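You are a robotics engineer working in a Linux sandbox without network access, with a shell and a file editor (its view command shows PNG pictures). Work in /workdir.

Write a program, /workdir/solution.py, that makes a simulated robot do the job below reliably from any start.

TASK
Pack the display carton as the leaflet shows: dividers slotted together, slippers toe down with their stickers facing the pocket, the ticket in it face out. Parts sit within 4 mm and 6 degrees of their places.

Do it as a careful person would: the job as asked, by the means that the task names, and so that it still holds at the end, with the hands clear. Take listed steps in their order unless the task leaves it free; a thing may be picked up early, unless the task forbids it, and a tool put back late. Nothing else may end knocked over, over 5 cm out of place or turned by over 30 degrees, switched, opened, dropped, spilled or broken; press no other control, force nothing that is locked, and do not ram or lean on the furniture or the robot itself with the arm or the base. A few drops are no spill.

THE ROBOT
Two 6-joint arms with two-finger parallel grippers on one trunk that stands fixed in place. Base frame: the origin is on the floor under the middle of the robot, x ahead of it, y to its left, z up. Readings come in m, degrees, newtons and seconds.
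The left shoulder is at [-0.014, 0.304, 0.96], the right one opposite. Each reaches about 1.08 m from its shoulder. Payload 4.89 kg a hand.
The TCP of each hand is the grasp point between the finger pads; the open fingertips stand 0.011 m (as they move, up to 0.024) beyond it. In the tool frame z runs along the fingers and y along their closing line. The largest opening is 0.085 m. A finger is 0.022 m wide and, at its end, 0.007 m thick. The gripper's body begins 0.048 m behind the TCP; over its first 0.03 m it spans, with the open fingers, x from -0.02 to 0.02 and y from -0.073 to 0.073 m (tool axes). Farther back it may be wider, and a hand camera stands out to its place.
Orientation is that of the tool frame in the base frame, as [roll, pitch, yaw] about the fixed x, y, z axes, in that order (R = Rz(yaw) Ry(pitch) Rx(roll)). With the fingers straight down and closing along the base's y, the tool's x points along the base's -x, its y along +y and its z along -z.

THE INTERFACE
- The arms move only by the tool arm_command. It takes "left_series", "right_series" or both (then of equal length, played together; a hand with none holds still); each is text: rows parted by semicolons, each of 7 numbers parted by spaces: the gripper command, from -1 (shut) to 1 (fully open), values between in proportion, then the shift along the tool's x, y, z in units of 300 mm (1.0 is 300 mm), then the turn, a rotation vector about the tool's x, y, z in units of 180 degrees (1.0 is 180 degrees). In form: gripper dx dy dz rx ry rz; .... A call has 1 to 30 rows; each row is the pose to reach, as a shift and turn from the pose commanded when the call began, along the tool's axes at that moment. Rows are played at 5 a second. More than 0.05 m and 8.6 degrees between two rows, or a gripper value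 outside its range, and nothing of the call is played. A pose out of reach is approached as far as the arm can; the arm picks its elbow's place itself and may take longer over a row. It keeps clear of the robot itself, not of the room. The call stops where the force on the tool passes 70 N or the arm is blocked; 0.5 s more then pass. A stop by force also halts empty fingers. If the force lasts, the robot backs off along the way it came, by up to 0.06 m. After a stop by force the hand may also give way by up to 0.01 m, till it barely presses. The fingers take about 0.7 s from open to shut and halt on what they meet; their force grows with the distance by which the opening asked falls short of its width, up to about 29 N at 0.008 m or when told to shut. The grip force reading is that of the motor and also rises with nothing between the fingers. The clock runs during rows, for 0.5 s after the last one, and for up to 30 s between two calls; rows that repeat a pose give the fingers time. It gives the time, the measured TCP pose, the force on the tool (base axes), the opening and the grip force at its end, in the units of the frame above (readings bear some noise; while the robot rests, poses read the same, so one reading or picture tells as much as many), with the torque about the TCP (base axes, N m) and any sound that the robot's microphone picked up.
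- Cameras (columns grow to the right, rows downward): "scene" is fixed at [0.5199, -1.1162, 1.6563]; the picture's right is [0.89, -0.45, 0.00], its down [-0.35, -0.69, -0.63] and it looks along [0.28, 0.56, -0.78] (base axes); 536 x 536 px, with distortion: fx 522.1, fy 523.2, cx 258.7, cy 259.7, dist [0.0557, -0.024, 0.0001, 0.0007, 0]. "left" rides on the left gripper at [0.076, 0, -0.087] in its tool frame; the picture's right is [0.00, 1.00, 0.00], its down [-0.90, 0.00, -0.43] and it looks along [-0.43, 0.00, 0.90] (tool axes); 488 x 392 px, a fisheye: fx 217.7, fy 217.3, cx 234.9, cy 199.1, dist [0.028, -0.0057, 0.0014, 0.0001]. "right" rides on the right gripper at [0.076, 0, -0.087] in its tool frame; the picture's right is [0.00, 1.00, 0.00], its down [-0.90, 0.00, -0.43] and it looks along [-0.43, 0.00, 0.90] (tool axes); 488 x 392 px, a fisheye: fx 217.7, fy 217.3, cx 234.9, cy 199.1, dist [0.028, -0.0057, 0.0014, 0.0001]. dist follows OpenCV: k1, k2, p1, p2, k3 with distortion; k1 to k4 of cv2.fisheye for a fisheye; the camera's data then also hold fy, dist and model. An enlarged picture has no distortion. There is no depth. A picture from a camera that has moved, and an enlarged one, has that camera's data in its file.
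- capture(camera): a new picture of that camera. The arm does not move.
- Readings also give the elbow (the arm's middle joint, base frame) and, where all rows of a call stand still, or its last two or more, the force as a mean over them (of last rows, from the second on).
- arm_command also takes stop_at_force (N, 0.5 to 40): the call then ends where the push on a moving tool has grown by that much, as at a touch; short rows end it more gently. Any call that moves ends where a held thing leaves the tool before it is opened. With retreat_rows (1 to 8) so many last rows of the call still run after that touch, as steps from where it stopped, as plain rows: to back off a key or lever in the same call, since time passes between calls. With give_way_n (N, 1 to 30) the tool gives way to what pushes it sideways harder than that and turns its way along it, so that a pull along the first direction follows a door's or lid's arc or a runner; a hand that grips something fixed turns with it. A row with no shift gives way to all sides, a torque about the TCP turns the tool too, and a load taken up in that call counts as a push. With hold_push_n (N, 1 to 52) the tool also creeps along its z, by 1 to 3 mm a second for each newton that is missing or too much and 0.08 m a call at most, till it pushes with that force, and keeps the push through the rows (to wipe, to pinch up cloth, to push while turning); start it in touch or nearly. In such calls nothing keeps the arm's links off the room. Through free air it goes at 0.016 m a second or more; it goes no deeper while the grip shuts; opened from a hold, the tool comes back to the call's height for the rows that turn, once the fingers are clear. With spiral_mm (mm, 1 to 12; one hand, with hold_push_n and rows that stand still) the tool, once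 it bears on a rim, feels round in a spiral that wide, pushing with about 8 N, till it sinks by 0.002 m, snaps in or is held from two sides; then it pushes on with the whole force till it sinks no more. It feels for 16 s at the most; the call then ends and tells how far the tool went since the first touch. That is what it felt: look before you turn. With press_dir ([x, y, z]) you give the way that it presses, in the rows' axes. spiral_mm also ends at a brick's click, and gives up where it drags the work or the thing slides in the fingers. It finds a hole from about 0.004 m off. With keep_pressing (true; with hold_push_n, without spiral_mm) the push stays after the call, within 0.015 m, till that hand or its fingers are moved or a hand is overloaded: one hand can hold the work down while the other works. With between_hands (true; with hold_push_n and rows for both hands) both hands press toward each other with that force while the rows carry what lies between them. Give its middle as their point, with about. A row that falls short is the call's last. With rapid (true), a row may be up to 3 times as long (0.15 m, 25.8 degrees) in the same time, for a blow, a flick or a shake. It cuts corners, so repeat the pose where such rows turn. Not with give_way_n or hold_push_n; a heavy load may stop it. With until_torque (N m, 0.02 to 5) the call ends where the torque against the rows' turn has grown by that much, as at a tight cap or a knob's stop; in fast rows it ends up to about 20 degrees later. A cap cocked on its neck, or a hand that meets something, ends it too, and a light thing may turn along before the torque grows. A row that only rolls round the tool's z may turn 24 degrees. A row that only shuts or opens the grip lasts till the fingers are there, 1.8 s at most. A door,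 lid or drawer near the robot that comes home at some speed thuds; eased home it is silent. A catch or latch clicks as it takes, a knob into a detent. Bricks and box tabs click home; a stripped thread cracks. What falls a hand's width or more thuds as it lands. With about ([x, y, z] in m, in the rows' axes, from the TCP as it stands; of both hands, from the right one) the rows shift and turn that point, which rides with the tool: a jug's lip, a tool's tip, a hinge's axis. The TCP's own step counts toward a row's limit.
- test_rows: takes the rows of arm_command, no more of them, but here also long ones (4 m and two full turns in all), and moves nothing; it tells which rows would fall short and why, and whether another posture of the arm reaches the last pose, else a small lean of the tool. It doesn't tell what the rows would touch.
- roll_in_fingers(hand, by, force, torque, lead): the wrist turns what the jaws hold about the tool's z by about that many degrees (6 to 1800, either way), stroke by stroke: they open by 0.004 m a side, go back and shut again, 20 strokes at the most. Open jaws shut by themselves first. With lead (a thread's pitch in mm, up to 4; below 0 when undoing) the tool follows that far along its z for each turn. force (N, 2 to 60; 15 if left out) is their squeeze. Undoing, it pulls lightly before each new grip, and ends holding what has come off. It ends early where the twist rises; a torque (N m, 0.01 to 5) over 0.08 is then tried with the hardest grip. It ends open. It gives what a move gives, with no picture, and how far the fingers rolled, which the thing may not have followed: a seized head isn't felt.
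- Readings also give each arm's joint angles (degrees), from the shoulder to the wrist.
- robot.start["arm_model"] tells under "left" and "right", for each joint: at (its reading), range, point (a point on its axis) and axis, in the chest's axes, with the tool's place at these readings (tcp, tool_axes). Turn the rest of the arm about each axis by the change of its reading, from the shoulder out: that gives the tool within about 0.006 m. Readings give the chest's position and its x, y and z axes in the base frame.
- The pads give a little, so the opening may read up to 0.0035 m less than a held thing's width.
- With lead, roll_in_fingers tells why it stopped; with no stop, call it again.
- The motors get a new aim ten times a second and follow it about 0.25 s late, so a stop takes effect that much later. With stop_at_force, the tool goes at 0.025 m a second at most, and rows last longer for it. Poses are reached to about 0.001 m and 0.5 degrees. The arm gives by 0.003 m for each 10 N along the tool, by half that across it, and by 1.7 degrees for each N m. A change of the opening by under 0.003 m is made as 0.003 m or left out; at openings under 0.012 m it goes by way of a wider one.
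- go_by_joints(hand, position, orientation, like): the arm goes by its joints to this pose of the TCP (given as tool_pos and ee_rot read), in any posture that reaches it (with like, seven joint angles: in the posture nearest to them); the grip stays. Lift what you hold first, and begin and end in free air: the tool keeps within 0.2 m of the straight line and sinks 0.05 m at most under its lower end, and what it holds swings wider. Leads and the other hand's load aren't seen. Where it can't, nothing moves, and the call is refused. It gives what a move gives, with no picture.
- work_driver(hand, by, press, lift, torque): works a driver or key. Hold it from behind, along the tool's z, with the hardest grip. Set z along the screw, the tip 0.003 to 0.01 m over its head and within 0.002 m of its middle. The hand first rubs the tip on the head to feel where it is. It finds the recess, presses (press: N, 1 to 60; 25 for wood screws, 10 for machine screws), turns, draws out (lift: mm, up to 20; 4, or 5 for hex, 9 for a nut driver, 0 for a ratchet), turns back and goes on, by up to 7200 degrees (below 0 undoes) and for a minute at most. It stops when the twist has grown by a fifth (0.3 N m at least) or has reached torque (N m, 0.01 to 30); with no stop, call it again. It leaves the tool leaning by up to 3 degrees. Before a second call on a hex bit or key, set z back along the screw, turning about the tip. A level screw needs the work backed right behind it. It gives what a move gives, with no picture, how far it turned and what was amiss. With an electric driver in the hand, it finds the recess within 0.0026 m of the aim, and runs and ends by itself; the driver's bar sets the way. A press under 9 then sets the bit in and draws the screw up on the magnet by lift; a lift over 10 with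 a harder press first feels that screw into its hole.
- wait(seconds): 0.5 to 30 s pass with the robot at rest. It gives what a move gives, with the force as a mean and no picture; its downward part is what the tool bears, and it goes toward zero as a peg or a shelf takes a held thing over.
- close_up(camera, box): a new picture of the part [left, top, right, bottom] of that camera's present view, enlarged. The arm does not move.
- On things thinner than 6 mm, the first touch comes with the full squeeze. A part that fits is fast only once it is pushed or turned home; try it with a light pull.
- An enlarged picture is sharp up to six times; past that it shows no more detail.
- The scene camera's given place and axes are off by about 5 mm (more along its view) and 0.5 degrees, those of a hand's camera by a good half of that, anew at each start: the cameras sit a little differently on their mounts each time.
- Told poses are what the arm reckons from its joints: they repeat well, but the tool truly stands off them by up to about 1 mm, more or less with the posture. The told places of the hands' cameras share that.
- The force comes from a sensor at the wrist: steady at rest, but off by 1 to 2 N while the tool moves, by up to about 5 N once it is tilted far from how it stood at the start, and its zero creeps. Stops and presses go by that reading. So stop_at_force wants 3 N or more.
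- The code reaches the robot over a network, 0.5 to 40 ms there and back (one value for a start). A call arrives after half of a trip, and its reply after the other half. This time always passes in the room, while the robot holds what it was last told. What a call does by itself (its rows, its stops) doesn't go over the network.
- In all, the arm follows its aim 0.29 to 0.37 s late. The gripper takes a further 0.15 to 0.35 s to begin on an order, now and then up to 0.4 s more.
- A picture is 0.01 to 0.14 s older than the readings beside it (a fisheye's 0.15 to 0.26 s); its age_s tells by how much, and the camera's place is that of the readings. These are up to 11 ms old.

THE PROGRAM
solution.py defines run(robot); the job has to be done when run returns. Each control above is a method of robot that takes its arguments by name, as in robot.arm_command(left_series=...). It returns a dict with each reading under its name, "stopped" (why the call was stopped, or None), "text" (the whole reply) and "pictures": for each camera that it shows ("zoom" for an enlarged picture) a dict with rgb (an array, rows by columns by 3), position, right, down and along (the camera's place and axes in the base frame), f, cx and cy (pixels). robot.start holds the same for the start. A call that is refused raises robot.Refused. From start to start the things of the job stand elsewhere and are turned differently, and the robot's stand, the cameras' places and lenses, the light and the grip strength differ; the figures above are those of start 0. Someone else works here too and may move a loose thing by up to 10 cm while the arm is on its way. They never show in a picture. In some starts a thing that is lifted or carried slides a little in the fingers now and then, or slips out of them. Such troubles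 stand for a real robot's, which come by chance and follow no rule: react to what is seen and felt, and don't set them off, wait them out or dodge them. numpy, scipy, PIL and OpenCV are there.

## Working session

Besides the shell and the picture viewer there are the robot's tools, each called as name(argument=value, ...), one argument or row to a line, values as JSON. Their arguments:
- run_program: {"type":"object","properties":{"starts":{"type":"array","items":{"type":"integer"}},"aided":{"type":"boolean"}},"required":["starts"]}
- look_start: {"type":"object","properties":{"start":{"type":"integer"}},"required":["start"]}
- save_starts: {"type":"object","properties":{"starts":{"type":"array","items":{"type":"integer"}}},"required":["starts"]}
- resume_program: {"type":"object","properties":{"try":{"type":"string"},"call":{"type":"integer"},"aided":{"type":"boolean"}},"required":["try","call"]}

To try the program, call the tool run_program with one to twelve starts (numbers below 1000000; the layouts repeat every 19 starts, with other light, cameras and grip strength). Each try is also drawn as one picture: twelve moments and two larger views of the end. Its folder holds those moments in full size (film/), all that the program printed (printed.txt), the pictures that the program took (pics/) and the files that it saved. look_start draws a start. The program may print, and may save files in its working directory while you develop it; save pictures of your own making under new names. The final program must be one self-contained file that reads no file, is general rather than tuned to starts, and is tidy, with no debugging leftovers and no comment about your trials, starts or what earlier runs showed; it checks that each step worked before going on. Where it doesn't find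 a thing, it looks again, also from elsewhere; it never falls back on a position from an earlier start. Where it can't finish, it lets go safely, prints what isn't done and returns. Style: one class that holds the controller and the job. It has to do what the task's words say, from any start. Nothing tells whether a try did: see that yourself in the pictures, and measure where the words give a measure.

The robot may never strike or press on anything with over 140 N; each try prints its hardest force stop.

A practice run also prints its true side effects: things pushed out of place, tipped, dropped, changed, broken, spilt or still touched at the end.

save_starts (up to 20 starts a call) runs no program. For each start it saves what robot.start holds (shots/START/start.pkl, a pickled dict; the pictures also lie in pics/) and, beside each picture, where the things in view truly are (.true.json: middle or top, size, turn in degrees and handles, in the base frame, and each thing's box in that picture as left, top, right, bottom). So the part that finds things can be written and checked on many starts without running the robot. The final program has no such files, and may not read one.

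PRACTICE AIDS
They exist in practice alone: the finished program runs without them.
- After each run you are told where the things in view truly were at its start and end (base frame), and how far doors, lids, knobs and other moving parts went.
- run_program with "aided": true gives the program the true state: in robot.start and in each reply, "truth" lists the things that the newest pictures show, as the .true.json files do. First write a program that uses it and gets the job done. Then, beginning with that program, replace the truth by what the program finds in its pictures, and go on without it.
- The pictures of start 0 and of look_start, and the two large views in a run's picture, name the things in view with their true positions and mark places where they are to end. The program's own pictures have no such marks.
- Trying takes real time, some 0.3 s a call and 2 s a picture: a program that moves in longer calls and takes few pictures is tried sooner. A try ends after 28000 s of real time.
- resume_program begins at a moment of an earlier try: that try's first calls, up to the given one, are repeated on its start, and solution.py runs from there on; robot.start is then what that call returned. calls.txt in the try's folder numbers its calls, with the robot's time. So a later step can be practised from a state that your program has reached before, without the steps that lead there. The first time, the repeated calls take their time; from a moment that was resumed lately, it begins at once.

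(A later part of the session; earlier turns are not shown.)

```bash
cd /workdir && sed -n 1,380p src/p5_control.py
```

```text
# ---------------------------------------------------------------- controller and job

ON_BENCH = pose((0, 0, BENCH))
WORK_AREA = np.array([(0.55, -1.0), (1.2, 0.16)])
WIDE, FOR_HEEL, FOR_CARD, SHUT = 0.085, 0.058, 0.022, 0.0
LEVEL_SPREAD, FREE_SPREAD = (0.007, 0.007, 0.0005, 0, 0, 4), (0.006, 0.008, 0.006, 8, 12, 6)
TOE_SHIFT, TOE_LEAN, FLOOR_GAP = {"left": 0.0022, "right": 0.0012}, {"left": 2.0, "right": 2.7}, 0.0018
TRIES = 6


class Setback(Exception):
    """A step did not work; the job looks again and retries."""


class Packer:
    def __init__(self, robot):
        self.robot, self.reading = robot, dict(robot.start)
        self.arms = {side: read_arm(robot.start, side) for side in ("left", "right")}
        self.asked = {side: WIDE for side in self.arms}
        self.lenses = robot.start["pictures"]
        self.mounts = {camera: np.eye(4) for camera in self.lenses}
        self.gains = {}
        self.overview = []
        self.scene = self.carton = self.rack = self.leaflet = None
        self.loose = {}     # part: pose in the room
        self.packed = {}    # part: pose in the carton
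        self.held = {}      # part: pose in the right hand
        self.seats = {}     # card: its pose in the rack

    # ------------------------------------------------------------ moving

    def tool(self, side="right"):
        return pose(self.reading[side + "_tool_pos"], turn("xyz", self.reading[side + "_ee_rot"]))

    def opening(self, side="right"):
        return self.reading[side + "_opening"]

    def play(self, poses, side="right", **options):
        """Plays tool poses as rows. Gives the reason for a stop, or None."""
        origin = self.tool(side)
        for first in range(0, len(poses), 30):
            steps = [inverse(origin) @ goal for goal in poses[first:first + 30]]
            rows = [np.r_[2 * self.asked[side] / WIDE - 1, step[:3, 3] / 0.3, to_vector(step[:3, :3]) / np.pi]
                    for step in steps]
            series = "; ".join(" ".join(f"{number:.6f}" for number in row) for row in rows)
            self.reading.update(self.robot.arm_command(**{side + "_series": series}, **options))
            if self.reading["stopped"]:
                return self.reading["stopped"]
            origin = origin @ steps[-1]
        return None

    def line(self, *goals, side="right", pace=0.03, **options):
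        """Moves straight from goal to goal. Gives the reason for a stop, or None."""
        poses = [self.tool(side)]
        for goal in goals:
            count = int(np.max(apart(poses[-1], goal) / (pace, 6))) + 1
            poses += [blend(poses[-1], goal, share / count) for share in [*range(1, count), count - 0.25, count]]
        return self.play(poses[1:] + poses[-1:], side, **options)

    def lower(self, *goals):
        """Feels its way down from goal to goal, going on after a touch or two. Tells whether it arrived."""
        for _ in range(3):
            ahead = [goal for goal in goals[:-1] if goal[2, 3] < self.tool()[2, 3]]
            self.line(*ahead, goals[-1], stop_at_force=4)
            if near(self.tool(), goals[-1], 0.0035, 3):
                return True
        return False

    def grip(self, opening, side="right"):
        self.asked[side] = opening
        if self.play([self.tool(side)], side):
            self.play([self.tool(side)] * 4, side)

    def obstacles(self, *without):
        """All that is known to stand in the way, as boxes, less the named things."""
        things = {"bench": [(np.eye(4), (0.55, -1.2, 0), (1.5, 1.5, BENCH))],
                  "unseen": [(ON_BENCH, (0.6, WORK_AREA[1, 1] + 0.1, 0), (1.5, 1.5, 0.15))]}
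        if self.leaflet is not None:
            things["leaflet"] = [(self.leaflet @ pose(R=turn("x", -LEAFLET_LEAN)), (-LEAFLET_HALF_WIDTH, -0.003, 0),
                                  (LEAFLET_HALF_WIDTH, 0.1, LEAFLET_LENGTH))]
        if self.rack is not None:
            things["rack"] = [(self.rack, RACK * (-1, -1, 0), RACK),
                              (self.rack, (-0.141, -0.057, 0), (0.141, 0.057, RACK_RAILS))]
        if self.carton is not None:
            things["carton"] = carton_boxes(self.carton)
            things.update({part: body_boxes(part, self.carton @ T) for part, T in self.packed.items()})
        things.update({part: body_boxes(part, T) for part, T in self.loose.items()})
        return [box for name, boxes in things.items() if name not in without for box in boxes]

    def screens(self, *without):
        """The boxes that may hide the named things. What lies deep in the carton counts as hidden."""
        boxes = self.obstacles("bench", "leaflet", *without)
        boxes += [box for part, T in self.held.items() for box in body_boxes(part, self.tool() @ T)]
        if "carton" not in without:
            boxes.append((self.carton, CARTON * (-1, -1, 0), CARTON - (0, 0, 0.007)))
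        return boxes

    def room_for(self, tools, opening, boxes, side="right"):
        """The least gap that hand and arm keep to the boxes at these poses; -1 if one is out of reach."""
        balls = []
        for tool in tools:
            joints = joints_for(self.arms[side], tool)
            if joints is None:
                return -1
            balls += [moved_balls(tool, hand_balls(opening)), link_balls(forward(self.arms[side], joints)[1])]
        return clearance(np.vstack(balls), boxes)

    def travel(self, goal, side="right"):
        """Goes to a pose by the joints, lifting the arm as little as keeps it clear."""
        arm, boxes = self.arms[side], self.obstacles()
        start, end = joints_for(arm, self.tool(side), 0), joints_for(arm, goal, 0.5)
        if start is None or end is None:
            raise Setback("a pose is out of reach")
        loads = [moved_balls(T, body_balls(part)) for part, T in self.held.items() if side == "right"]
        hand = np.vstack([hand_balls(self.opening(side)), hand_balls(self.asked[side]), *loads])
        shoulder = np.eye(6)[1]
        for first, last in sorted(itertools.product((0, 3, 6, 10, 15, 24), repeat=2), key=sum):
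            stops = [start, start - first * shoulder, end - last * shoulder, end]
            rows = [forward(arm, start)] + [row for a, b in itertools.pairwise(stops) if np.any(a != b)
                                            for row in joint_rows(arm, a, b)]
            gaps = clearance(np.array([np.vstack([moved_balls(T, hand), link_balls(p)]) for T, p in rows]), boxes)
            way = np.cumsum([0] + [apart(a, b) @ (1, 0.001) for (a, _), (b, _) in itertools.pairwise(rows)])
            needed = np.minimum(gaps[0] + 0.15 * way, gaps[-1] + 0.15 * (way[-1] - way)).clip(max=0.028) - 0.006
            if np.all(gaps >= needed):
                break
        else:
            raise Setback("there is no free way")
        stopped = self.play([T for T, _ in rows[1:]] + [goal], side)
        if stopped or not near(self.tool(side), goal, 0.006, 3):
            raise Setback(f"the arm did not arrive ({stopped})")

    # ------------------------------------------------------------ looking

    def arm_boxes(self, tool):
        """What the robot hides from a camera with its right hand at this pose."""
        arm = self.arms["right"]
        joints = joints_for(arm, tool, 0)
        links = [] if joints is None else link_balls(forward(arm, joints)[1])
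        return (hand_boxes(tool, self.opening()) + hand_boxes(self.tool("left"), self.opening("left"))
                + [(pose(ball[:3]), -ball[3], ball[3]) for ball in links])

    def picture(self, points, camera="right"):
        """An enlarged picture of the part of a camera's view that holds the points."""
        lens = self.lenses[camera]
        eye = told_pose(lens) if camera == "scene" else self.tool(camera) @ HAND_CAMERA
        box = box_around(lens, apply(inverse(eye @ self.mounts[camera]), points))
        shot = self.robot.close_up(camera=camera, box=box)["pictures"]["zoom"]
        rgb = shot["rgb"].astype(np.float32) / 255
        if camera not in self.gains:
            self.gains[camera] = white_balance(rgb)
        return {"camera": camera, "rgb": rgb * self.gains[camera], "overexposed": ramp(rgb, 0.94, 0.98),
                "pose": told_pose(shot) @ self.mounts[camera], "f": shot["f"], "maps": {},
                "centre": np.array([shot["cx"], shot["cy"]]), "hands": self.arm_boxes(self.tool())}

    def face(self, points, distance, spin, lean):
        """Takes the hand camera to where it sees the points."""
        target = points.mean(0)
        outward = heading(target - self.arms["right"]["points"][0])
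        for more, farther in itertools.product((0, 10, 20, 30, 40), (0, 0.05, 0.1)):
            tool = viewpoint(target, pointing(spin + outward, lean + more, outward), distance + farther)
            if self.room_for([tool], WIDE, self.obstacles()) > 0.025:
                return self.travel(tool)
        raise Setback("there is no place to look from")

    def view(self, points, distance, spin=0, lean=0):
        self.face(points, distance, spin, lean)
        return self.picture(points)

    def survey(self):
        """Pictures of the whole work area, each time from somewhat different places."""
        shift = 0.04 * np.sin(self.reading["t"]) if self.overview else 0
        self.overview = [self.view(corners((0.58, y - 0.2, BENCH), (1.19, y + 0.2, BENCH)), 0.47, spin, 10)
                         for y, spin in ((-0.72 + shift, 20), (-0.42 + shift, 0), (-0.12 + shift, -20))]

    def best_match(self, name, model, guesses, pictures, least):
        for T, quality, _ in best_first(fit(model, T, pictures, LEVEL_SPREAD, 0.014) for T in guesses):
            if quality > least:
                return raised(T, BENCH - T[2, 3])
        raise Setback(f"the {name} is not found")

    def carton_points(self):
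        return apply(self.carton, corners(-CARTON * (1, 1, 0) - (0.015, 0.015, 0), CARTON + 0.015))

    def find_carton(self):
        model = carton_model(pocket=False)
        guesses = search(model[0], ON_BENCH, self.overview, *WORK_AREA, range(-178, 0, 8))
        self.carton = self.best_match("carton", model, guesses, self.overview, 0.5)
        front = self.view(self.carton_points(), 0.25, 0, 28)
        self.carton = self.best_match("carton", model, [self.carton], [front], 0.5)
        lettering = [(side * x, -CARTON[1], z) for side in (-1, 1)
                     for x in np.linspace(0.07, 0.125, 30) for z in np.linspace(0.034, 0.058, 12)]
        if colour_share(front, "orange", apply(self.carton, lettering)) > 0.8:
            self.carton = self.carton @ pose(R=turn("z", 180))
        return front

    def follow_carton(self, pictures):
        """Updates the carton's pose from pictures in which it should be about where it was."""
        dividers = [part for part in DIVIDERS if part in self.packed]
        model = carton_model() + [moved_model(PLACES[part], card_top_model(part[0]))[0] for part in dividers]
        screens = self.screens("carton", *dividers)
        T, quality, _ = fit(model, self.carton, pictures, (0.003, 0.003, 0.0003, 0, 0, 1.5), 0.008, screens)
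        if quality < 0.55:
            raise Setback("the carton is not where it was")
        self.carton = raised(T, (BENCH - T[2, 3]) / 2)

    def calibrate(self, camera, pictures, spread, reach, play):
        self.carton, quality, correction = fit(carton_model(), self.carton, pictures, spread, reach,
                                               camera=camera, play=play)
        if quality < 0.6:
            raise Setback(f"the {camera} camera's views of the carton do not agree")
        self.mounts[camera] = self.mounts[camera] @ correction
        return correction

    def lost(self, parts=PLACES):
        return [part for part in parts if part not in self.packed and part not in self.loose]

    def find_cards(self):
        """Reads which card stands in which seat of the rack."""
        points = apply(self.rack, corners((-0.155, -0.06, 0.04), (0.155, 0.06, 0.09)))
        pictures = [self.view(points, 0.25, -90), self.view(points, 0.24, 0, 18)]
        missing = [part for part in self.lost() if part[0] in CARDS]
        height, spread = CARDS["long"][2], (0.005, 0.002, 0.0005, 0, 0, 1)
        middle = [{"rims": rim(level_rectangle(0.016, 0.0015, height), 0.002), "colour": "light", "tolerance": 0.0002}]
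        rows = {y: fit(card_top_model("long"), self.rack @ pose((0, y, RACK[2] + height)), pictures, spread, 0.008)
                for y in RACK_SLOTS}
        unbroken = max(rows, key=lambda y: rows[y][1] + fit(middle, rows[y][0], pictures, (0,) * 6, 0.002)[1])
        for y, (row, _, _) in rows.items():
            for x in (0,) if y == unbroken and DIVIDERS[0] in missing else (RACK_SEAT, -RACK_SEAT):
                face = apply(row, corners((x - 0.04, 0, height - 0.006), (x + 0.04, 0, height)))
                red, _, blue = colours_at(pictures[1:], face).sum(0)
                kind = "long" if x == 0 else "short" if blue < 0.76 * red else "ticket"
                seat = self.rack @ pose((x, y, RACK[2] + CARDS[kind][2]))
                T, quality, _ = fit(card_top_model(kind), seat, pictures, spread, 0.008)
                part = next((part for part in missing if part[0] == kind), None)
                if part and quality > 0.55:
                    self.loose[part] = self.seats[part] = T
                    missing.remove(part)

    def see_again(self, part, pictures):
        """Updates the pose of a loose slipper, or forgets it where the pictures no longer show it there."""
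        seen, quality, _ = fit(slipper_model(*part), self.loose.pop(part), pictures, LEVEL_SPREAD, 0.012, self.screens())
        if quality > 0.6:
            self.loose[part] = seen
        return part in self.loose

    def find_slippers(self):
        """Finds the slippers that lie on their soles. Where a sticker is hidden, the shape tells the foot."""
        for part in [part for part in SLIPPERS if part in self.loose]:
            self.see_again(part, self.overview)
        screens, matches = self.screens(), []
        for part in self.lost(SLIPPERS):
            model = slipper_model(*part)
            for guess in search(model[0], raised(ON_BENCH, SLIPPER[2]), self.overview, *WORK_AREA):
                T, quality, _ = fit(model, guess, self.overview, LEVEL_SPREAD, 0.014, screens)
                foot = read_sticker(T, self.overview, screens)
                if quality > 0.68 and foot in (part[0], None):
                    matches.append((quality + (foot is not None), part, T))
        for _, part, T in sorted(matches, key=lambda match: -match[0]):
            if part not in self.loose and all(apart(T, other)[0] > 0.035 for other in self.loose.values()):
                self.loose[part] = T

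    def find_fallen(self, part):
        """Looks from all sides for a slipper that may lie any way up, or on something."""
        known = [(T, np.subtract(low, 0.004), np.add(high, 0.004)) for T, low, high in self.obstacles("bench")]
        body = coloured_body(self.overview, part[1], (*WORK_AREA[0], BENCH), (*WORK_AREA[1], BENCH + 0.16), 0.01, known)
        if body is not None:
            points = corners(*[(*(body.mean(0)[:2] + side), BENCH + 0.08 + side * 0.7) for side in (-0.12, 0.12)])
            pictures = [self.view(points, 0.27, spin, lean) for spin, lean in ((0, 30), (80, 0), (0, -15), (-80, 0))]
            body = coloured_body(pictures, part[1], points[0], points[-1], 0.004, known)
        if body is not None:
            model, screens = slipper_model(*part), self.screens()
            fits = [fit(model, T, pictures, FREE_SPREAD, 0.025, screens) for T in poses_along(body)]
            fits = [fit(model, T, pictures, FREE_SPREAD, 0.01, screens) for T, _, _ in best_first(fits)[:4]]
            T, quality, _ = best_first(fits)[0]
            if quality > 0.6:
                self.loose[part] = T

    def set_up(self):
        """Finds all things, and how the cameras sit on their mounts."""
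        self.travel(pose((0.45, 0.5, 1.1), DOWN), "left")
        scene = self.scene = self.picture(corners((*WORK_AREA[0], BENCH), (*WORK_AREA[1], BENCH + 0.15)), "scene")
        guesses = search(leaflet_model()[0], ON_BENCH, [scene], *WORK_AREA, range(-122, -57, 4), 0.01)
        self.leaflet = self.best_match("leaflet", leaflet_model(), guesses, [scene], 0.35)
        self.survey()
        pictures = [self.find_carton()] + [self.view(self.carton_points(), 0.3, spin, 15) for spin in (70, -70)]
        correction = self.calibrate("right", pictures, (0.005, 0.005, 0, 0, 0, 2), 0.008, (0.003,) * 3 + (0.3,) * 3)
        for picture in self.overview:
            picture["pose"] = picture["pose"] @ correction
        guesses = search(rack_model()[0], ON_BENCH, self.overview, *WORK_AREA, range(-178, 0, 8))
        guesses = [T for T in guesses if apart(T, self.carton)[0] > 0.12]
        self.rack = self.best_match("rack", rack_model(), guesses, self.overview, 0.5)
        self.find_cards()
        pictures = [self.picture(self.carton_points(), "scene")]
        scene["pose"] = scene["pose"] @ self.calibrate("scene", pictures, (0,) * 6, 0.035, (0.006,) * 3 + (0.5,) * 3)
        self.leaflet = self.best_match("leaflet", leaflet_model(), [self.leaflet], [scene, *self.overview], 0.3)
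        self.find_slippers()

    # ------------------------------------------------------------ taking

    def close_on(self, part, T, grasp, least, most):
        """Moves in on a part at T, shuts the fingers, checks that they hold something of its width and lifts it."""
        if self.line(T @ grasp, stop_at_force=8) and not near(self.tool(), T @ grasp, 0.004, 3):
            raise Setback("the fingers met something on their way in")
        self.grip(SHUT)
        del self.loose[part]
        if not least < self.opening() < most:
            raise Setback("the fingers did not get hold of it")
        self.held[part] = squared_up(inverse(grasp))
        if self.line(raised(self.tool(), 0.105 if part[0] in CARDS or self.in_carton(T) else 0.04), pace=0.02):
            raise Setback("it did not come up")

    def take_card(self, part):
        kind, T = part[0], self.loose[part]
        place = self.carton @ PLACES[part]
        along, over = {"long": (0.02, 0), "short": (0.025, 0), "ticket": (0, 0.009)}[kind]
        grasps = [pose(R=turn("z", spin)) @ pose((-along, 0, CARDS[kind][2] + over), pointing(0, slant))
                  for slant in (0, 10, 20, -10, -20) for spin in (0, 180)]
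        boxes = self.obstacles("carton", part, *self.packed)
        grasp = next((G for G in grasps if self.room_for([raised(at @ G, up) for at in (T, place) for up in (0, 0.1)],
                                                         FOR_CARD, boxes) > 0.003), None)
        if grasp is None:
            raise Setback("there is no way to grip it")
        self.asked["right"] = FOR_CARD
        self.travel(raised(T @ grasp, 0.05))
        self.close_on(part, T, grasp, 0.001, 0.006)

    def packing_grasp(self, part, T=None, slants=(45, 52, 38, 60, 31, 70)):
        """A heel grasp by which a slipper, if need be one lying at T, can be put into its cell; or None."""
        place, boxes = self.carton @ PLACES[part], self.obstacles(part)
        for grasp in map(heel_grasp, slants):
            if T is None or self.room_for([backed(T @ grasp, by) for by in (0, 0.035, 0.07)], FOR_HEEL, boxes) > 0.002:
                tool = place @ grasp
                if self.room_for([tool, backed(tool, 0.07), raised(tool, 0.17)], 0.03, boxes) > 0.002:
                    return grasp
        return None

    def approach_slipper(self, part, grasp, opening):
        """Goes before a slipper, and tells whether it is the one meant and still lies as it did."""
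        T, self.asked["right"] = self.loose[part], opening
        self.travel(backed(T @ grasp, 0.07))
        pictures = [self.picture(apply(T, corners(-SLIPPER - 0.01, SLIPPER + 0.01)))]
        if not self.see_again(part, pictures):
            raise Setback("it is not where it was")
        named = (read_sticker(self.loose[part], pictures) or part[0], part[1])
        if named != part and named not in self.packed:
            self.loose[named] = self.loose.pop(part)
            raise Setback("this is the other one of the pair")
        return near(self.loose[part], T, 0.006, 3)

    def free_spots(self):
        """Points with bare bench, or only slippers, all round them."""
        ring = np.array([turn("z", a) @ (r, 0, 0) for a in range(0, 360, 12) for r in (0.02, 0.045, 0.065, 0.085)])
        spots = np.array([(x, y, BENCH) for x in np.arange(0.66, 0.93, 0.03) for y in np.arange(-0.84, 0.02, 0.03)])
        points = spots[:, None] + ring
        bare = [in_view(p, project(p, points)) * sample(colour_map(p, colour), project(p, points))
                for p in self.overview for colour in ("bench", *SLIPPER_COLOURS)]
        return spots[np.mean(np.max(bare, axis=0) > 0.5, axis=1) > 0.92]

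    def spot_for(self, part, T, holds):
        """Where near T to let a slipper go so that its heel can then be gripped, and from which of these holds."""
        others = self.obstacles(part, "bench")
        chances = [(let_go_pose(part, inverse(held)), inverse(held)) for held in holds]
        spots = [pose(spot, turn("z", yaw)) for spot in self.free_spots() for yaw in range(-180, 1, 20) if holds]
        for spot in sorted(spots, key=lambda spot: apart(T, spot) @ (1, 0.0005)):
            lying = raised(spot, SLIPPER[2])
            if (clearance(moved_balls(lying, body_balls(part)), others) > 0.02
                    and self.packing_grasp(part, lying, (45,)) is not None):
                for choice, (above, grasp) in enumerate(chances):
                    tool = spot @ above @ grasp
                    if self.room_for([tool, backed(tool, 0.07), raised(tool, 0.04)], WIDE, others) > 0.008:
                        return spot @ above, choice
        raise Setback("there is no way to grip it")

    def lay_down(self, part, T, opening):
        tool = T @ inverse(self.held[part])
        self.travel(raised(tool, 0.04))
        self.line(raised(tool, 0.001), stop_at_force=5)
        self.release(opening)
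        self.loose[part] = T
```

```bash
cd /workdir && sed -n '381,$p' src/p5_control.py
```

```text
        self.line(backed(self.tool(), 0.07))

    def in_carton(self, T):
        return bool(np.all(np.abs(apply(inverse(self.carton), T[:3, 3]))[:2] < CARTON[:2] + 0.02))

    def open_grasps(self, part):
        """The surest of the grasps, with their openings, for which there is room round a loose slipper."""
        T, boxes, itself = self.loose[part], self.obstacles(part), body_boxes(part, np.eye(4))
        return list(itertools.islice((
            (G, opening) for G, opening in any_grasps(T) if self.room_for([T @ G], 0.03, boxes) > 0.001
            and self.room_for([T @ G, backed(T @ G, 0.07), raised(T @ G, 0.04)], opening, boxes) > 0.002
            and clearance(moved_balls(G, hand_balls(opening)), itself) > -0.002), 80))

    def relay_slipper(self, part):
        """Lays a slipper down anew, so that its heel can be gripped."""
        grasps = self.open_grasps(part)
        target, choice = self.spot_for(part, self.loose[part], [squared_up(inverse(grasp)) for grasp, _ in grasps])
        grasp, opening = grasps[choice]
        if self.approach_slipper(part, grasp, opening):
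            self.close_on(part, self.loose[part], grasp, 0.004, 0.066)
            self.lay_down(part, target, WIDE)

    def draw_out(self, part, cell):
        """Takes a slipper out of a cell. The fingers come down over its heel, so as to pass between its neighbours."""
        T, grasp = self.loose[part], self.packing_grasp(part)
        if grasp is None:
            raise Setback("its heel cannot be gripped")
        crosswise = cell @ pose(R=turn("z", 90))
        upright = crosswise @ squared_up(inverse(crosswise) @ T)
        upright = upright @ pose((-apply(inverse(cell), upright[:3, 3])[0], 0, 0))
        aside = upright @ pose((0.7 * apply(inverse(upright) @ T, (0, -0.063, 0))[0], 0, 0))
        self.asked["right"] = HEEL_WIDTH + 0.002
        self.travel(raised(aside @ grasp, 0.075))
        if self.line(raised(aside @ grasp, 0.038), raised(upright @ grasp, 0.032), pace=0.005):
            raise Setback("the fingers met something on their way in")
        self.close_on(part, upright, grasp, 0.018, 0.048)

    def take_slipper(self, part):
        for cell in (self.carton @ PLACES[other] for other in SLIPPERS):
            if near(self.loose[part], cell, 0.025, 28):
                return self.draw_out(part, cell)
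        for _ in range(5):
            grasp = self.packing_grasp(part, self.loose[part])
            if grasp is None:
                self.relay_slipper(part)
            elif self.approach_slipper(part, grasp, FOR_HEEL):
                return self.close_on(part, self.loose[part], grasp, 0.018, 0.048)
        raise Setback("its heel cannot be gripped")

    # ------------------------------------------------------------ putting in

    def release(self, opening):
        """Opens the fingers; round a slipper little by little, so that it regains its width before it is free."""
        if any(part in SLIPPERS for part in self.held):
            for step in np.arange(self.opening() + 0.008, HEEL_WIDTH, 0.003):
                self.grip(step)
        self.grip(opening)
        self.held.clear()

    def round_place(self, part):
        """Points round the opening by which a part goes into its place."""
        x, y, _ = PLACES[part][:3, 3]
        half = CARTON[0] + 0.01 if part[0] == "long" else 0.08
        return apply(self.carton, corners((x - half, -0.07, 0.05), (x + half, 0.07, CARTON[2])))

    def showing_poses(self, part, station):
        """Tool poses at the station in which the scene camera sees the held part, the least turned first."""
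        boxes, tool, found = self.obstacles(), station @ inverse(self.held[part]), []
        for angles in itertools.product((0, 18, -18), (0, 18, -18), (0, 30, -30, 60, -60)):
            lifted = tool[:3, 3] + (0, 0, 0.04 * any(angles))
            turned = pose(lifted, turn("xyz", angles) @ tool[:3, :3])
            T = turned @ self.held[part]
            balls = moved_balls(T, body_balls(part))
            if not any(angles) or min(self.room_for([turned], self.opening(), boxes), clearance(balls, boxes)) > 0.015:
                sight = shown({**self.scene, "hands": self.arm_boxes(turned)}, balls[:, :3], boxes).mean() / 0.7
                facing = abs(unit(apply(inverse(T), self.scene["pose"][:3, 3]))[1]) / 0.2 if part[0] in CARDS else 1
                found.append((min(sight, 1) * min(facing, 1) - 0.004 * np.linalg.norm(angles), turned))
        return [turned for _, turned in sorted(found, key=lambda item: -item[0])]

    def measure_held(self, part):
        """Measures how the part sits in the fingers. Gives the pictures taken, or None where they don't tell."""
        T, half = self.tool() @ self.held[part], CARDS.get(part[0], SLIPPER) + 0.012
        points, opening = apply(T, corners(-half, half)), self.round_place(part)
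        pictures = [self.picture(np.vstack([points, opening]), "scene"), self.picture(opening)]
        if part[0] in CARDS:
            model, spread = card_model(part[0]), (0.004, 0.0005, 0.005, 0.5, 3, 0.5)
        else:
            pictures.append(self.picture(points))
            model, spread = slipper_model(*part, self.opening() / HEEL_WIDTH), (0.0015, 0.006, 0.004, 3, 2, 3, 0.03)
        guesses = [self.tool() @ pose(R=turn("y", swing)) @ self.held[part] for swing in sorted(range(-40, 41, 10), key=abs)]
        about = inverse(self.held[part])[:3, 3]
        T, quality, _ = first_good(fit(model, guess, pictures, spread, 0.018, about=about) for guess in guesses)
        if quality < 0.6:
            return None
        self.held[part] = inverse(self.tool()) @ T
        return pictures[:2]

    def line_up(self, part, station):
        """Next to its place: measures how the held part sits in the fingers, and where the carton is."""
        for tool in self.showing_poses(part, self.carton @ station)[:3]:
            self.travel(tool)
            pictures = self.measure_held(part)
            if pictures:
                break
        else:
            raise Setback("it does not sit in the fingers as it should")
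        if not near(self.tool() @ self.held[part], self.carton @ station, 0.025, 10):
            self.travel(self.carton @ station @ inverse(self.held[part]))
            pictures[1] = self.picture(self.round_place(part))
        self.follow_carton(pictures)

    def way_in(self, part):
        """A part's poses in the carton's frame: where it is measured, and from there into its place."""
        place = PLACES[part]
        if part[0] in CARDS:
            entry = 0.049 if part[0] == "ticket" else 0.089
            return [raised(place, height) for height in (0.103, entry + 0.012, entry, -0.001)]
        # A slipper's toe is off its middle, so it leans on the wall at its little toe. With the toe set
        # toward that wall, it comes to rest upright in the middle of the cell.
        side = LITTLE_TOE[part[0]]
        place = pose((side * TOE_SHIFT[part[0]], 0, FLOOR_GAP)) @ place @ pose(R=turn("z", side * TOE_LEAN[part[0]]))
        over = 0.18 if ("right", part[1]) in self.packed else 0.11
        return [pose((0, y, z)) @ place for y, z in (
            (-0.11 - place[1, 3], over), (-0.004, over), (-0.004, 0.084), (-0.003, 0.045), (0, 0.02), (0, 0))]

    def put_in(self, part):
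        """Lowers the held part into its place and lets go."""
        station, *way = self.way_in(part)
        opening = {"long": FOR_CARD, "short": FOR_CARD, "ticket": 0.015}.get(part[0], FOR_HEEL)
        for _ in range(3):
            self.line_up(part, station)
            tools = [self.carton @ T @ inverse(self.held[part]) for T in way]
            if self.room_for(tools, self.opening(), self.obstacles()) < -0.002:
                raise Setback("it has shifted too far in the fingers")
            if self.line(*tools[:2]):
                raise Setback("it was lost over the carton")
            if self.lower(*tools[2:]):
                self.release(opening)
                self.packed[part] = PLACES[part]
                self.line(backed(self.tool(), 0.04), raised(backed(self.tool(), 0.06), 0.05))
                return
            if not self.still_holding() or self.line(tools[0]):
                break
        raise Setback("it did not go all the way in")

    def sits_well(self, part, pictures, degrees=5.5):
        """Measures a packed part. One that is not in its place counts as loose again, or as lost."""
        place, guesses, about = self.carton @ PLACES[part], [np.eye(4)], (0, 0, 0)
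        if part in DIVIDERS:
            model, spread = card_top_model(part[0]), (0.001, 0.001, 0.003, 0, 1, 0.5)
        elif part in SLIPPERS:
            model, spread, about = slipper_model(*part), (0.001, 0.001, 0.001, 2, 2, 3), (0, 0.036, 0)
            side = LITTLE_TOE[part[0]]
            guesses = [pivot((0, 0.003, -SLIPPER[2]), (1, 0, 0), slump) @ pivot(about, (0, 0, side), tip)
                       @ pose((-0.002 * side, 0, 0)) for slump in (0, 9, 18) for tip in (0, 8)]
        else:
            model, spread = card_model("ticket"), (0.002, 0.002, 0.003, 3, 1, 1)
        screens = self.screens(part)
        seen, quality, _ = first_good(fit(model, place @ T, pictures, spread, 0.012, screens, about) for T in guesses)
        del self.packed[part]
        if quality > 0.5 and near(seen, place, 0.0037, degrees):
            self.packed[part] = inverse(self.carton) @ seen
        elif quality > 0.5:
            self.loose[part] = seen
        return part in self.packed

    def inspect(self):
        """Checks that the slippers and the ticket packed so far still sit well."""
        whole, *halves = (apply(self.carton, corners((left, -0.075, 0.05), (right, 0.07, 0.155)))
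                          for left, right in ((-0.15, 0.15), (-0.15, 0), (0, 0.15)))
        self.face(whole, 0.33, 0, 30)
        pictures = [self.picture(whole, "scene"), *map(self.picture, halves)]
        self.follow_carton(pictures)
        for part in [part for part in self.packed if part not in DIVIDERS]:
            self.sits_well(part, pictures)

    def pack_part(self, part):
        if part in self.lost(SLIPPERS):
            self.find_fallen(part)
        if part not in self.loose:
            raise Setback("it is not found")
        if part[0] in CARDS:
            self.take_card(part)
        else:
            self.take_slipper(part)
        self.put_in(part)
        half = CARDS.get(part[0], SLIPPER) + 0.01
        points = np.vstack([self.round_place(part), apply(self.carton @ PLACES[part], corners(-half, half))])
        pictures = [self.picture(points), self.picture(points, "scene")]
        self.follow_carton(pictures)
        # The back row must start well upright, as the front row presses on the same dividers later.
        self.sits_well(part, pictures, 3.5 if part[0] == "left" else 5.5)

    # ------------------------------------------------------------ the whole job

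    def still_holding(self):
        if self.held:
            self.play([self.tool()] * 6)
            if self.opening() < 0.001:
                self.held.clear()
        return bool(self.held)

    def empty_hand(self):
        """Draws the hand back from the work, and lays down what it still holds."""
        if self.still_holding():
            self.line(raised(self.tool(), max(BENCH + 0.26 - self.tool()[2, 3], 0)), pace=0.02)
            (part, T), = self.held.items()
            if part[0] in CARDS:
                self.lay_down(part, self.seats[part], FOR_CARD)
            else:
                self.lay_down(part, self.spot_for(part, self.tool() @ T, [T])[0], WIDE)
        elif self.room_for([self.tool()], self.opening(), self.obstacles()) < 0.03:
            self.grip(min(self.opening() + FOR_CARD, WIDE))
            self.line(backed(self.tool(), 0.04), raised(backed(self.tool(), 0.06), 0.05))

    def recover(self):
        """After a setback: frees the hand, and looks for everything anew."""
        self.empty_hand()
        self.asked["right"] = WIDE
        self.survey()
        try:
            self.follow_carton(self.overview)
        except Setback:
            self.find_carton()
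        self.loose = {part: T for part, T in self.loose.items() if part in SLIPPERS or self.in_carton(T)}
        if any(part[0] in CARDS for part in self.lost()):
            self.find_cards()
        self.find_slippers()

    def pack(self):
        """Packs the parts in the leaflet's order. Nothing else goes in while a divider is missing."""
        tries, unsure = dict.fromkeys(PLACES, 0), False
        while True:
            missing = [part for part in PLACES if part not in self.packed
                       and (tries[part] < TRIES or part in DIVIDERS)]
            step = [part for part in missing if part[0] == missing[0][0]]
            part = min(step, key=lambda part: tries[part] // 2, default=None)
            if part is None or tries[part] == TRIES:
                return
            tries[part] += 1
            try:
                if unsure or part not in self.loose:
                    self.recover()
                self.pack_part(part)
                if step == [part] and part[0] in ("left", "right", "ticket"):
                    self.inspect()
                unsure = False
            except (Setback, self.robot.Refused) as setback:
                print(f"{' '.join(part)}: {setback}")
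                unsure = True

    def hands_clear(self):
        self.empty_hand()
        self.asked["right"] = WIDE
        self.travel(pose((0.5, -0.45, 1.1), DOWN))

    def insist(self, step):
        """Tries a step up to three times, and tells whether it worked."""
        for _ in range(3):
            try:
                step()
                return True
            except (Setback, self.robot.Refused) as setback:
                print(setback)
        return False

    def work(self):
        if self.insist(self.set_up):
            self.pack()
        if not self.insist(self.hands_clear):
            print("The right hand could not be drawn back.")
        missing = [" ".join(part) for part in PLACES if part not in self.packed]
        print("Not packed: " + ", ".join(missing) if missing else "The carton is packed.")


def run(robot):
    Packer(robot).work()
```

```bash
cd /workdir && cat src/p3_vision.py
```

```text
# ---------------------------------------------------------------- pictures

HAND_CAMERA = frame((0.076, 0, -0.0865), [(0, 1, 0), (-0.9026, 0, -0.4305), (-0.4305, 0, 0.9026)])
BENCH_COLOUR = np.array([0.38, 0.45, 0.51])
# Hue, half the span of hue, least saturation.
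COLOURS = {"card": (29, 14, 0.28), "orange": (26, 10, 0.68), "yellow": (57, 13, 0.2), "pink": (346, 21, 0.14),
           "blue": (206, 14, 0.33), "green": (106, 30, 0.2), "bench": (207, 35, 0.11)}


def told_pose(shot):
    return frame(shot["position"], [shot["right"], shot["down"], shot["along"]])


def box_around(lens, seen):
    """The box of a camera's whole view whose enlargement is the square round points (camera frame)."""
    flat = np.clip(seen[:, :2] / np.maximum(seen[:, 2:], 0.02), -1.25, 1.25)
    middle, half = (flat.min(0) + flat.max(0)) / 2, max(np.ptp(flat, axis=0).max() / 2, 0.085)
    square = corners(middle - half, middle + half)
    if lens.get("model") == "fisheye":
        radius = np.linalg.norm(square, axis=1, keepdims=True) + 1e-9
        square *= np.arctan(radius) * (1 + lens["dist"][0] * np.arctan(radius) ** 2) / radius
    pixels = np.clip(square * lens["f"] + (lens["cx"], lens["cy"]), 0, lens["rgb"].shape[1::-1])
    return [int(v) for v in np.sort(pixels, axis=0)[1:3].ravel()]


def viewpoint(target, axes, distance):
    """The tool pose with these axes from which the hand camera sees a target clear of the fingers."""
    return pose(target, axes) @ pose(-apply(HAND_CAMERA, distance * unit((0, -0.28, 1))))


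def white_balance(rgb):
    """The gains that give the bench, which fills much of this picture, its proper colour."""
    cool = rgb[..., 2] / (rgb[..., 0] + 0.05)
    gains = BENCH_COLOUR / np.median(rgb[cool >= np.percentile(cool, 75)], axis=0)
    return (gains / gains.mean()).astype(np.float32)


def unclipped(picture, hue):
    """The picture with its overexposed channels raised a little, as they would be on a thing of this hue."""
    typical = cv2.cvtColor(np.float32([[(hue, 0.35, 1)]]), cv2.COLOR_HSV2RGB)
    rgb = picture["rgb"]
    wanted = np.max(rgb / np.maximum(typical, 0.87), axis=2, keepdims=True) * typical
    return rgb + picture["overexposed"] * np.maximum(wanted - rgb, 0)


def project(picture, points):
    seen = apply(inverse(picture["pose"]), points)
    return seen[..., :2] / np.maximum(seen[..., 2:], 1e-3) * picture["f"] + picture["centre"]


def sample(image, pixels):
    grid = np.clip(np.asarray(pixels, np.float32), -9, 9999)
    if grid.ndim == 2:
        return sample(image, grid[None])[0]
    return cv2.remap(image, grid, None, cv2.INTER_LINEAR, borderMode=cv2.BORDER_REPLICATE)


def colour_map(picture, colour):
    """For each pixel, how well (0 to 1) it fits a named colour; "light" and "vivid" are open scales."""
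    if colour not in picture["maps"]:
        rgb = unclipped(picture, COLOURS[colour][0]) if colour in COLOURS else picture["rgb"]
        smooth = cv2.GaussianBlur(rgb, (0, 0), 0.7)
        hue, saturation, value = cv2.split(cv2.cvtColor(smooth, cv2.COLOR_RGB2HSV))
        if colour == "light":
            result = 2.5 * np.log(smooth.mean(2) + 0.03)
        elif colour == "vivid":
            result = 1.5 * np.log(np.maximum(smooth[..., 0] - smooth[..., 1], 0) + 0.05)
        elif colour == "white":
            result = ramp(saturation - picture["overexposed"].max(2) / 10, 0.26, 0.18)
            result *= ramp(value / np.percentile(value, 98), 0.72, 0.85)
        else:
            middle, span, least = COLOURS[colour]
            result = (ramp(np.abs((hue - middle + 180) % 360 - 180), span + 3, span - 3)
                      * ramp(saturation, least - 0.05, least + 0.05) * ramp(value, 0.1, 0.18))
        picture["maps"][colour] = result.astype(np.float32)
    return picture["maps"][colour]


def in_view(picture, pixels):
    return np.all((pixels > 3) & (pixels < np.array(picture["rgb"].shape[1::-1]) - 4), axis=-1)


def shown(picture, points, screens=()):
    """Which points are in the picture, and not behind a hand or one of the boxes."""
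    clear = in_view(picture, project(picture, points))
    for T, low, high in [*picture["hands"], *screens]:
        eye = (picture["pose"][:3, 3] - T[:3, 3]) @ T[:3, :3]
        way = (points - T[:3, 3]) @ T[:3, :3] - eye + 1e-12
        a, b = (low - eye) / way, (high - eye) / way
        enter, leave = np.minimum(a, b).max(-1), np.maximum(a, b).min(-1)
        clear &= (enter > leave) | (enter < 0) | ((1 - enter) * np.linalg.norm(way, axis=-1) < 0.003)
    return clear


def colour_share(picture, colour, points):
    """How well the points that the picture shows fit a colour, on average."""
    seen = shown(picture, points)
    return np.sum(seen * sample(colour_map(picture, colour), project(picture, points))) / max(seen.sum(), 1)


def depth_inside(hull, pixels):
    """How far the pixels lie inside a convex polygon; below 0 is outside."""
    along = unit(np.roll(hull, -1, 0) - hull)
    outward = np.c_[along[:, 1], -along[:, 0]]
    return np.min(np.sum(outward * hull, 1) - pixels @ outward.T, axis=1)


def silhouette(solids, T, picture, count):
    """Points (thing's frame) and outward picture normals on the outline of convex solids."""
    flats = [project(picture, apply(T, solid)) for solid in solids]
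    orders = [cv2.convexHull(flat.astype(np.float32), returnPoints=False).ravel() for flat in flats]
    hulls = [flat[order] for flat, order in zip(flats, orders)]
    rings = [solid[order] for solid, order in zip(solids, orders)]
    marks = [np.r_[0, np.cumsum(np.linalg.norm(np.roll(ring, -1, 0) - ring, axis=1))] for ring in rings]
    spacing = max(ends[-1] for ends in marks) / count
    points, normals = [], []
    for ring, hull, ends in zip(rings, hulls, marks):
        where = np.interp(np.arange(spacing / 2, ends[-1], spacing), ends, np.arange(len(ends)))
        side, share = where.astype(int), (where % 1)[:, None]
        spots = ring[side] + share * (np.roll(ring, -1, 0) - ring)[side]
        outward = unit((np.roll(hull, -1, 0) - hull)[side, ::-1] * (1, -1))
        beside = project(picture, apply(T, spots)) + outward
        free = np.all([depth_inside(other, beside) < 0 for other in hulls], axis=0)
        points.append(spots[free])
        normals.append(outward[free])
    return np.vstack(points), np.vstack(normals)


def face_edges(rims, T, picture):
    """Points (thing's frame) and outward picture normals on the rims of the faces in view."""
    points, along, outward, facing = rims.transpose(1, 0, 2)
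    pixels = project(picture, apply(T, points))
    normals = unit(project(picture, apply(T, points + 1e-4 * along)) - pixels)[:, ::-1] * (1, -1)
    normals *= np.sign(np.sum(normals * (project(picture, apply(T, points + 1e-4 * outward)) - pixels), 1))[:, None]
    faced = np.sum(unit(apply(inverse(T), picture["pose"][:3, 3]) - points) * facing, 1) > 0.15
    return points[faced], normals[faced]


def edge_candidates(part, T, picture, reach, screens):
    """Looks across each visible edge of a model's part, up to reach (m), for edges in the picture.

    Gives the edge's points and normals, and a table with a row for each point: the size of a pixel,
    the noise (pixels), the places of five edges along the normal, and their strengths."""
    if "rims" in part:
        points, normals = face_edges(part["rims"], T, picture)
    else:
        points, normals = silhouette(part["solids"], T, picture, 130 / len(part["solids"]) ** 0.5)
    visible = shown(picture, apply(T, points), screens)
    points, normals = points[visible], normals[visible]
    if not len(points):
        return points, normals, np.zeros((0, 12))
    pixels = project(picture, apply(T, points))
    grain = apply(inverse(picture["pose"]) @ T, points)[:, 2] / picture["f"]
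    limit = np.clip(reach / grain, 3, 70)[:, None]
    steps = np.arange(-int(limit.max()) - 4, int(limit.max()) + 5)
    lines = pixels[:, None] + steps[None, :, None] * normals[:, None]
    colours = sum(sample(picture["rgb"], lines + normals[:, None, ::-1] * (k, -k)) for k in (-1.2, 0, 1.2)) / 3
    slope = np.linalg.norm(ndimage.gaussian_filter1d(colours, 0.8, axis=1, order=1), axis=2)
    strength = np.sqrt(ramp(slope, 0.012, 0.1)) * (slope >= ndimage.maximum_filter1d(slope, 3, axis=1))
    strength *= in_view(picture, lines) & (np.abs(steps) <= limit)
    if part["colour"]:
        member = sample(colour_map(picture, part["colour"]), lines)
        strength *= ramp(ndimage.correlate1d(member, [0.3, 0.4, 0.3, 0, -0.3, -0.4, -0.3], axis=1), 0.08, 0.4)
    rows, best = np.arange(len(points))[:, None], np.argsort(-strength[:, 1:-1], axis=1)[:, :5] + 1
    before, at, after = (slope[rows, best + k] for k in (-1, 0, 1))
    offsets = steps[best] + np.clip((after - before) / (2 * np.abs(2 * at - before - after) + 1e-9), -0.5, 0.5)
    return points, normals, np.c_[grain, np.hypot(0.5, part["tolerance"] / grain),
                                  offsets + np.sum(pixels * normals, 1)[:, None], strength[rows, best]]


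def vote(slopes, offsets, strengths, widths):
    """A random search for the change x that brings most edges (x @ slopes) onto edges found."""
    chance, best = np.random.default_rng(0), np.zeros((1, len(slopes)))
    for scatter, width in zip((1.0, 0.5, 0.25, 0.12, 0.06), widths):
        tries = np.vstack([best, chance.choice(best, 400) + scatter * chance.normal(size=(400, len(slopes)))])
        moves = (tries @ slopes / width).astype(np.float32)
        hits = np.max([strength / (1 + (moves - offset) ** 2) for offset, strength
                       in zip(np.float32(offsets.T / width), np.float32(strengths.T))], axis=0)
        best = tries[np.argsort(0.4 * np.sum(tries ** 2, 1) - hits.sum(1))[:15]]
    return best[0]


def fit(model, T, pictures, spread, reach, screens=(), about=(0, 0, 0),
        camera="scene", play=(0.0007, 0.0007, 0, 0, 0, 0)):
    """Refines a thing's pose, and the place of one camera, on the edges in the pictures.

    spread and play tell how far (m, degrees; own axes) thing and camera may be off; a seventh spread
    lets the thing's width vary by that share. The thing turns about the given point of its own.
    Gives the pose, the share of the visible edges that were found where they belong, and the
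    camera's correction."""
    scales = np.diag(np.r_[play, spread, 0])
    scales = scales[scales.any(1)]

    def unpack(x):
        values = x @ scales
        correction = nudge(values[:6])
        thing = T @ pose(about) @ nudge(values[6:12]) @ inverse(pose(about)) @ np.diag([1 + values[12], 1, 1, 1])
        views = [{**p, "pose": p["pose"] @ correction} if p["camera"] == camera else p for p in pictures]
        return thing, list(itertools.product(views, model)), correction

    def places(x, edges):
        thing, views, _ = unpack(x)
        return np.concatenate([np.sum(normals * project(picture, apply(thing, points)), 1)
                               for (picture, _), (points, normals, _) in zip(views, edges)])

    x = np.zeros(len(scales))
    for stage, radius in enumerate((reach, min(reach, 0.004), 0.002)):
        thing, views, _ = unpack(x)
        edges = [edge_candidates(part, thing, p, radius + part["tolerance"], screens) for p, part in views]
        table = np.vstack([found for _, _, found in edges])
        if len(table) < 8:
            return T, 0.0, np.eye(4)
        (grain, noise), strengths, at = table[:, :2].T, table[:, 7:], places(x, edges)
        offsets = table[:, 2:7] - at[:, None]
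        slopes = np.array([places(x + 1e-3 * step, edges) - at for step in np.eye(len(x))]) / 1e-3
        change = np.zeros(len(x))
        if stage == 0:
            change = vote(slopes, offsets, strengths, np.geomspace(np.maximum(0.2 * reach / grain, noise), noise, 5))
        for softness in (3, 2, 2, 2):
            misses = (offsets - (change @ slopes)[:, None]) / noise[:, None]
            weights = ramp(strengths, 0.1, 0.5) / (1 + (misses / softness) ** 2) ** 2
            miss, pull = misses[np.arange(len(misses)), weights.argmax(1)], 0.3 * weights.max(1) * slopes / noise
            change += np.linalg.solve(pull @ (slopes / noise).T + np.eye(len(x)), pull @ miss - x - change)
        x += change
    agreed = np.any((strengths > 0.2) & (np.abs(misses) < 2.2), axis=1)
    thing, _, correction = unpack(x)
    return frame(thing[:3, 3], thing[:3, :3].T), agreed.sum() / max(len(agreed), 20), correction


def best_first(fits):
    return sorted(fits, key=lambda result: -result[1])


def first_good(fits):
    """The first fit that leaves no doubt, or else the best one."""
    doubtful = []
    for result in fits:
        if result[1] > 0.8:
            return result
        doubtful.append(result)
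    return best_first(doubtful)[0]


def search(part, rest, pictures, low, high, yaws=range(0, 360, 12), step=0.005):
    """Poses, likeliest first, in which a thing's colour fills its outline and ends there.

    It lies in its resting pose, turned about the vertical, between low and high (x, y)."""
    middle = apply(rest, np.vstack(part["solids"]).mean(0))
    spots = np.dstack(np.meshgrid(np.arange(low[0], high[0], step), np.arange(low[1], high[1], step), middle[2]))
    pixels = [project(picture, spots) for picture in pictures]
    coloured = [in_view(p, at) * sample(cv2.blur(colour_map(p, part["colour"]), (21, 21)), at)
                for p, at in zip(pictures, pixels)]
    spots = spots[np.max(coloured, axis=0) > 0.5]
    tiles, found = (spots[:, :2] // 0.12) @ (100, 1), []
    for tile, yaw in itertools.product(np.unique(tiles), yaws):
        group, turned = spots[tiles == tile], pose(R=turn("z", yaw)) @ rest
        T = pose((group.mean(0) - apply(turned, np.vstack(part["solids"]).mean(0))) * (1, 1, 0)) @ turned
        shifts, contrast, count = group - group.mean(0), 0, 0
        for picture in pictures:
            if in_view(picture, project(picture, group)).any():
                points, normals = silhouette(part["solids"], T, picture, 50 / len(part["solids"]) ** 0.5)
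                at = project(picture, apply(T, points) + shifts[:, None])
                across = normals * 1.2 * step * picture["f"] / apply(inverse(picture["pose"]), group[0])[2]
                inner, outer = (sample(colour_map(picture, part["colour"]), at + k * across) for k in (-1, 1))
                contrast += np.sum((inner - outer) * in_view(picture, at), 1)
                count += in_view(picture, at).sum(1)
        scores = contrast / (count + 10)
        found.append((scores.max(), pose(shifts[scores.argmax()]) @ T))
    kept = []
    for score, T in sorted(found, key=lambda item: -item[0]):
        rivals = [other for other in kept if near(T, other, 0.05, 181)]
        if score > 0.25 and len(rivals) < 4 and not any(near(T, other, 0.012, 13) for other in rivals):
            kept.append(T)
    return kept[:14]


def coloured_body(pictures, colour, low, high, step, known):
    """The largest clump of points that have a colour in all pictures that show them past the known boxes."""
    grid = np.stack(np.meshgrid(*(np.arange(a, b, step) for a, b in zip(low, high)), indexing="ij"), -1)
    points = grid.reshape(len(grid), -1, 3)
    seen = np.array([shown(picture, points, known) for picture in pictures])
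    fits = np.array([sample(colour_map(picture, colour), project(picture, points)) > 0.5 for picture in pictures])
    solid = np.all(fits | ~seen, axis=0) & (seen.sum(0) >= len(pictures) // 2)
    clumps, count = ndimage.label(ndimage.binary_opening(solid.reshape(grid.shape[:3]), np.ones((2, 2, 2))))
    return grid[clumps == np.bincount(clumps.ravel())[1:].argmax() + 1] if count else None


def poses_along(points):
    """Poses in the middle of a clump of points, with y either way along it and rolled all round."""
    axes = np.linalg.eigh(np.cov(points.T))[1]
    lying = pose(points.mean(0), np.c_[axes[:, 1], axes[:, 2], np.cross(axes[:, 1], axes[:, 2])])
    return [lying @ pose(R=turn("yz", (roll, flip))) for flip in (0, 180) for roll in range(0, 360, 30)]


def colours_at(pictures, points, screens=()):
    """The colours of the points in all the pictures that show them."""
    return np.vstack([sample(p["rgb"], project(p, points))[shown(p, points, screens)] for p in pictures])


def read_sticker(T, pictures, screens=()):
    """Which foot a slipper is for, by its red or dark blue sticker; None where neither is seen."""
    red, green, blue = colours_at(pictures, apply(T, sticker_ring(0.8)), screens).T
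    if np.sum(red > 1.75 * np.maximum(green, blue)) > 0.3 * len(red):
        return "left"
    return "right" if np.sum(blue > 1.33 * np.maximum(red, green)) > 0.3 * len(red) else None
```

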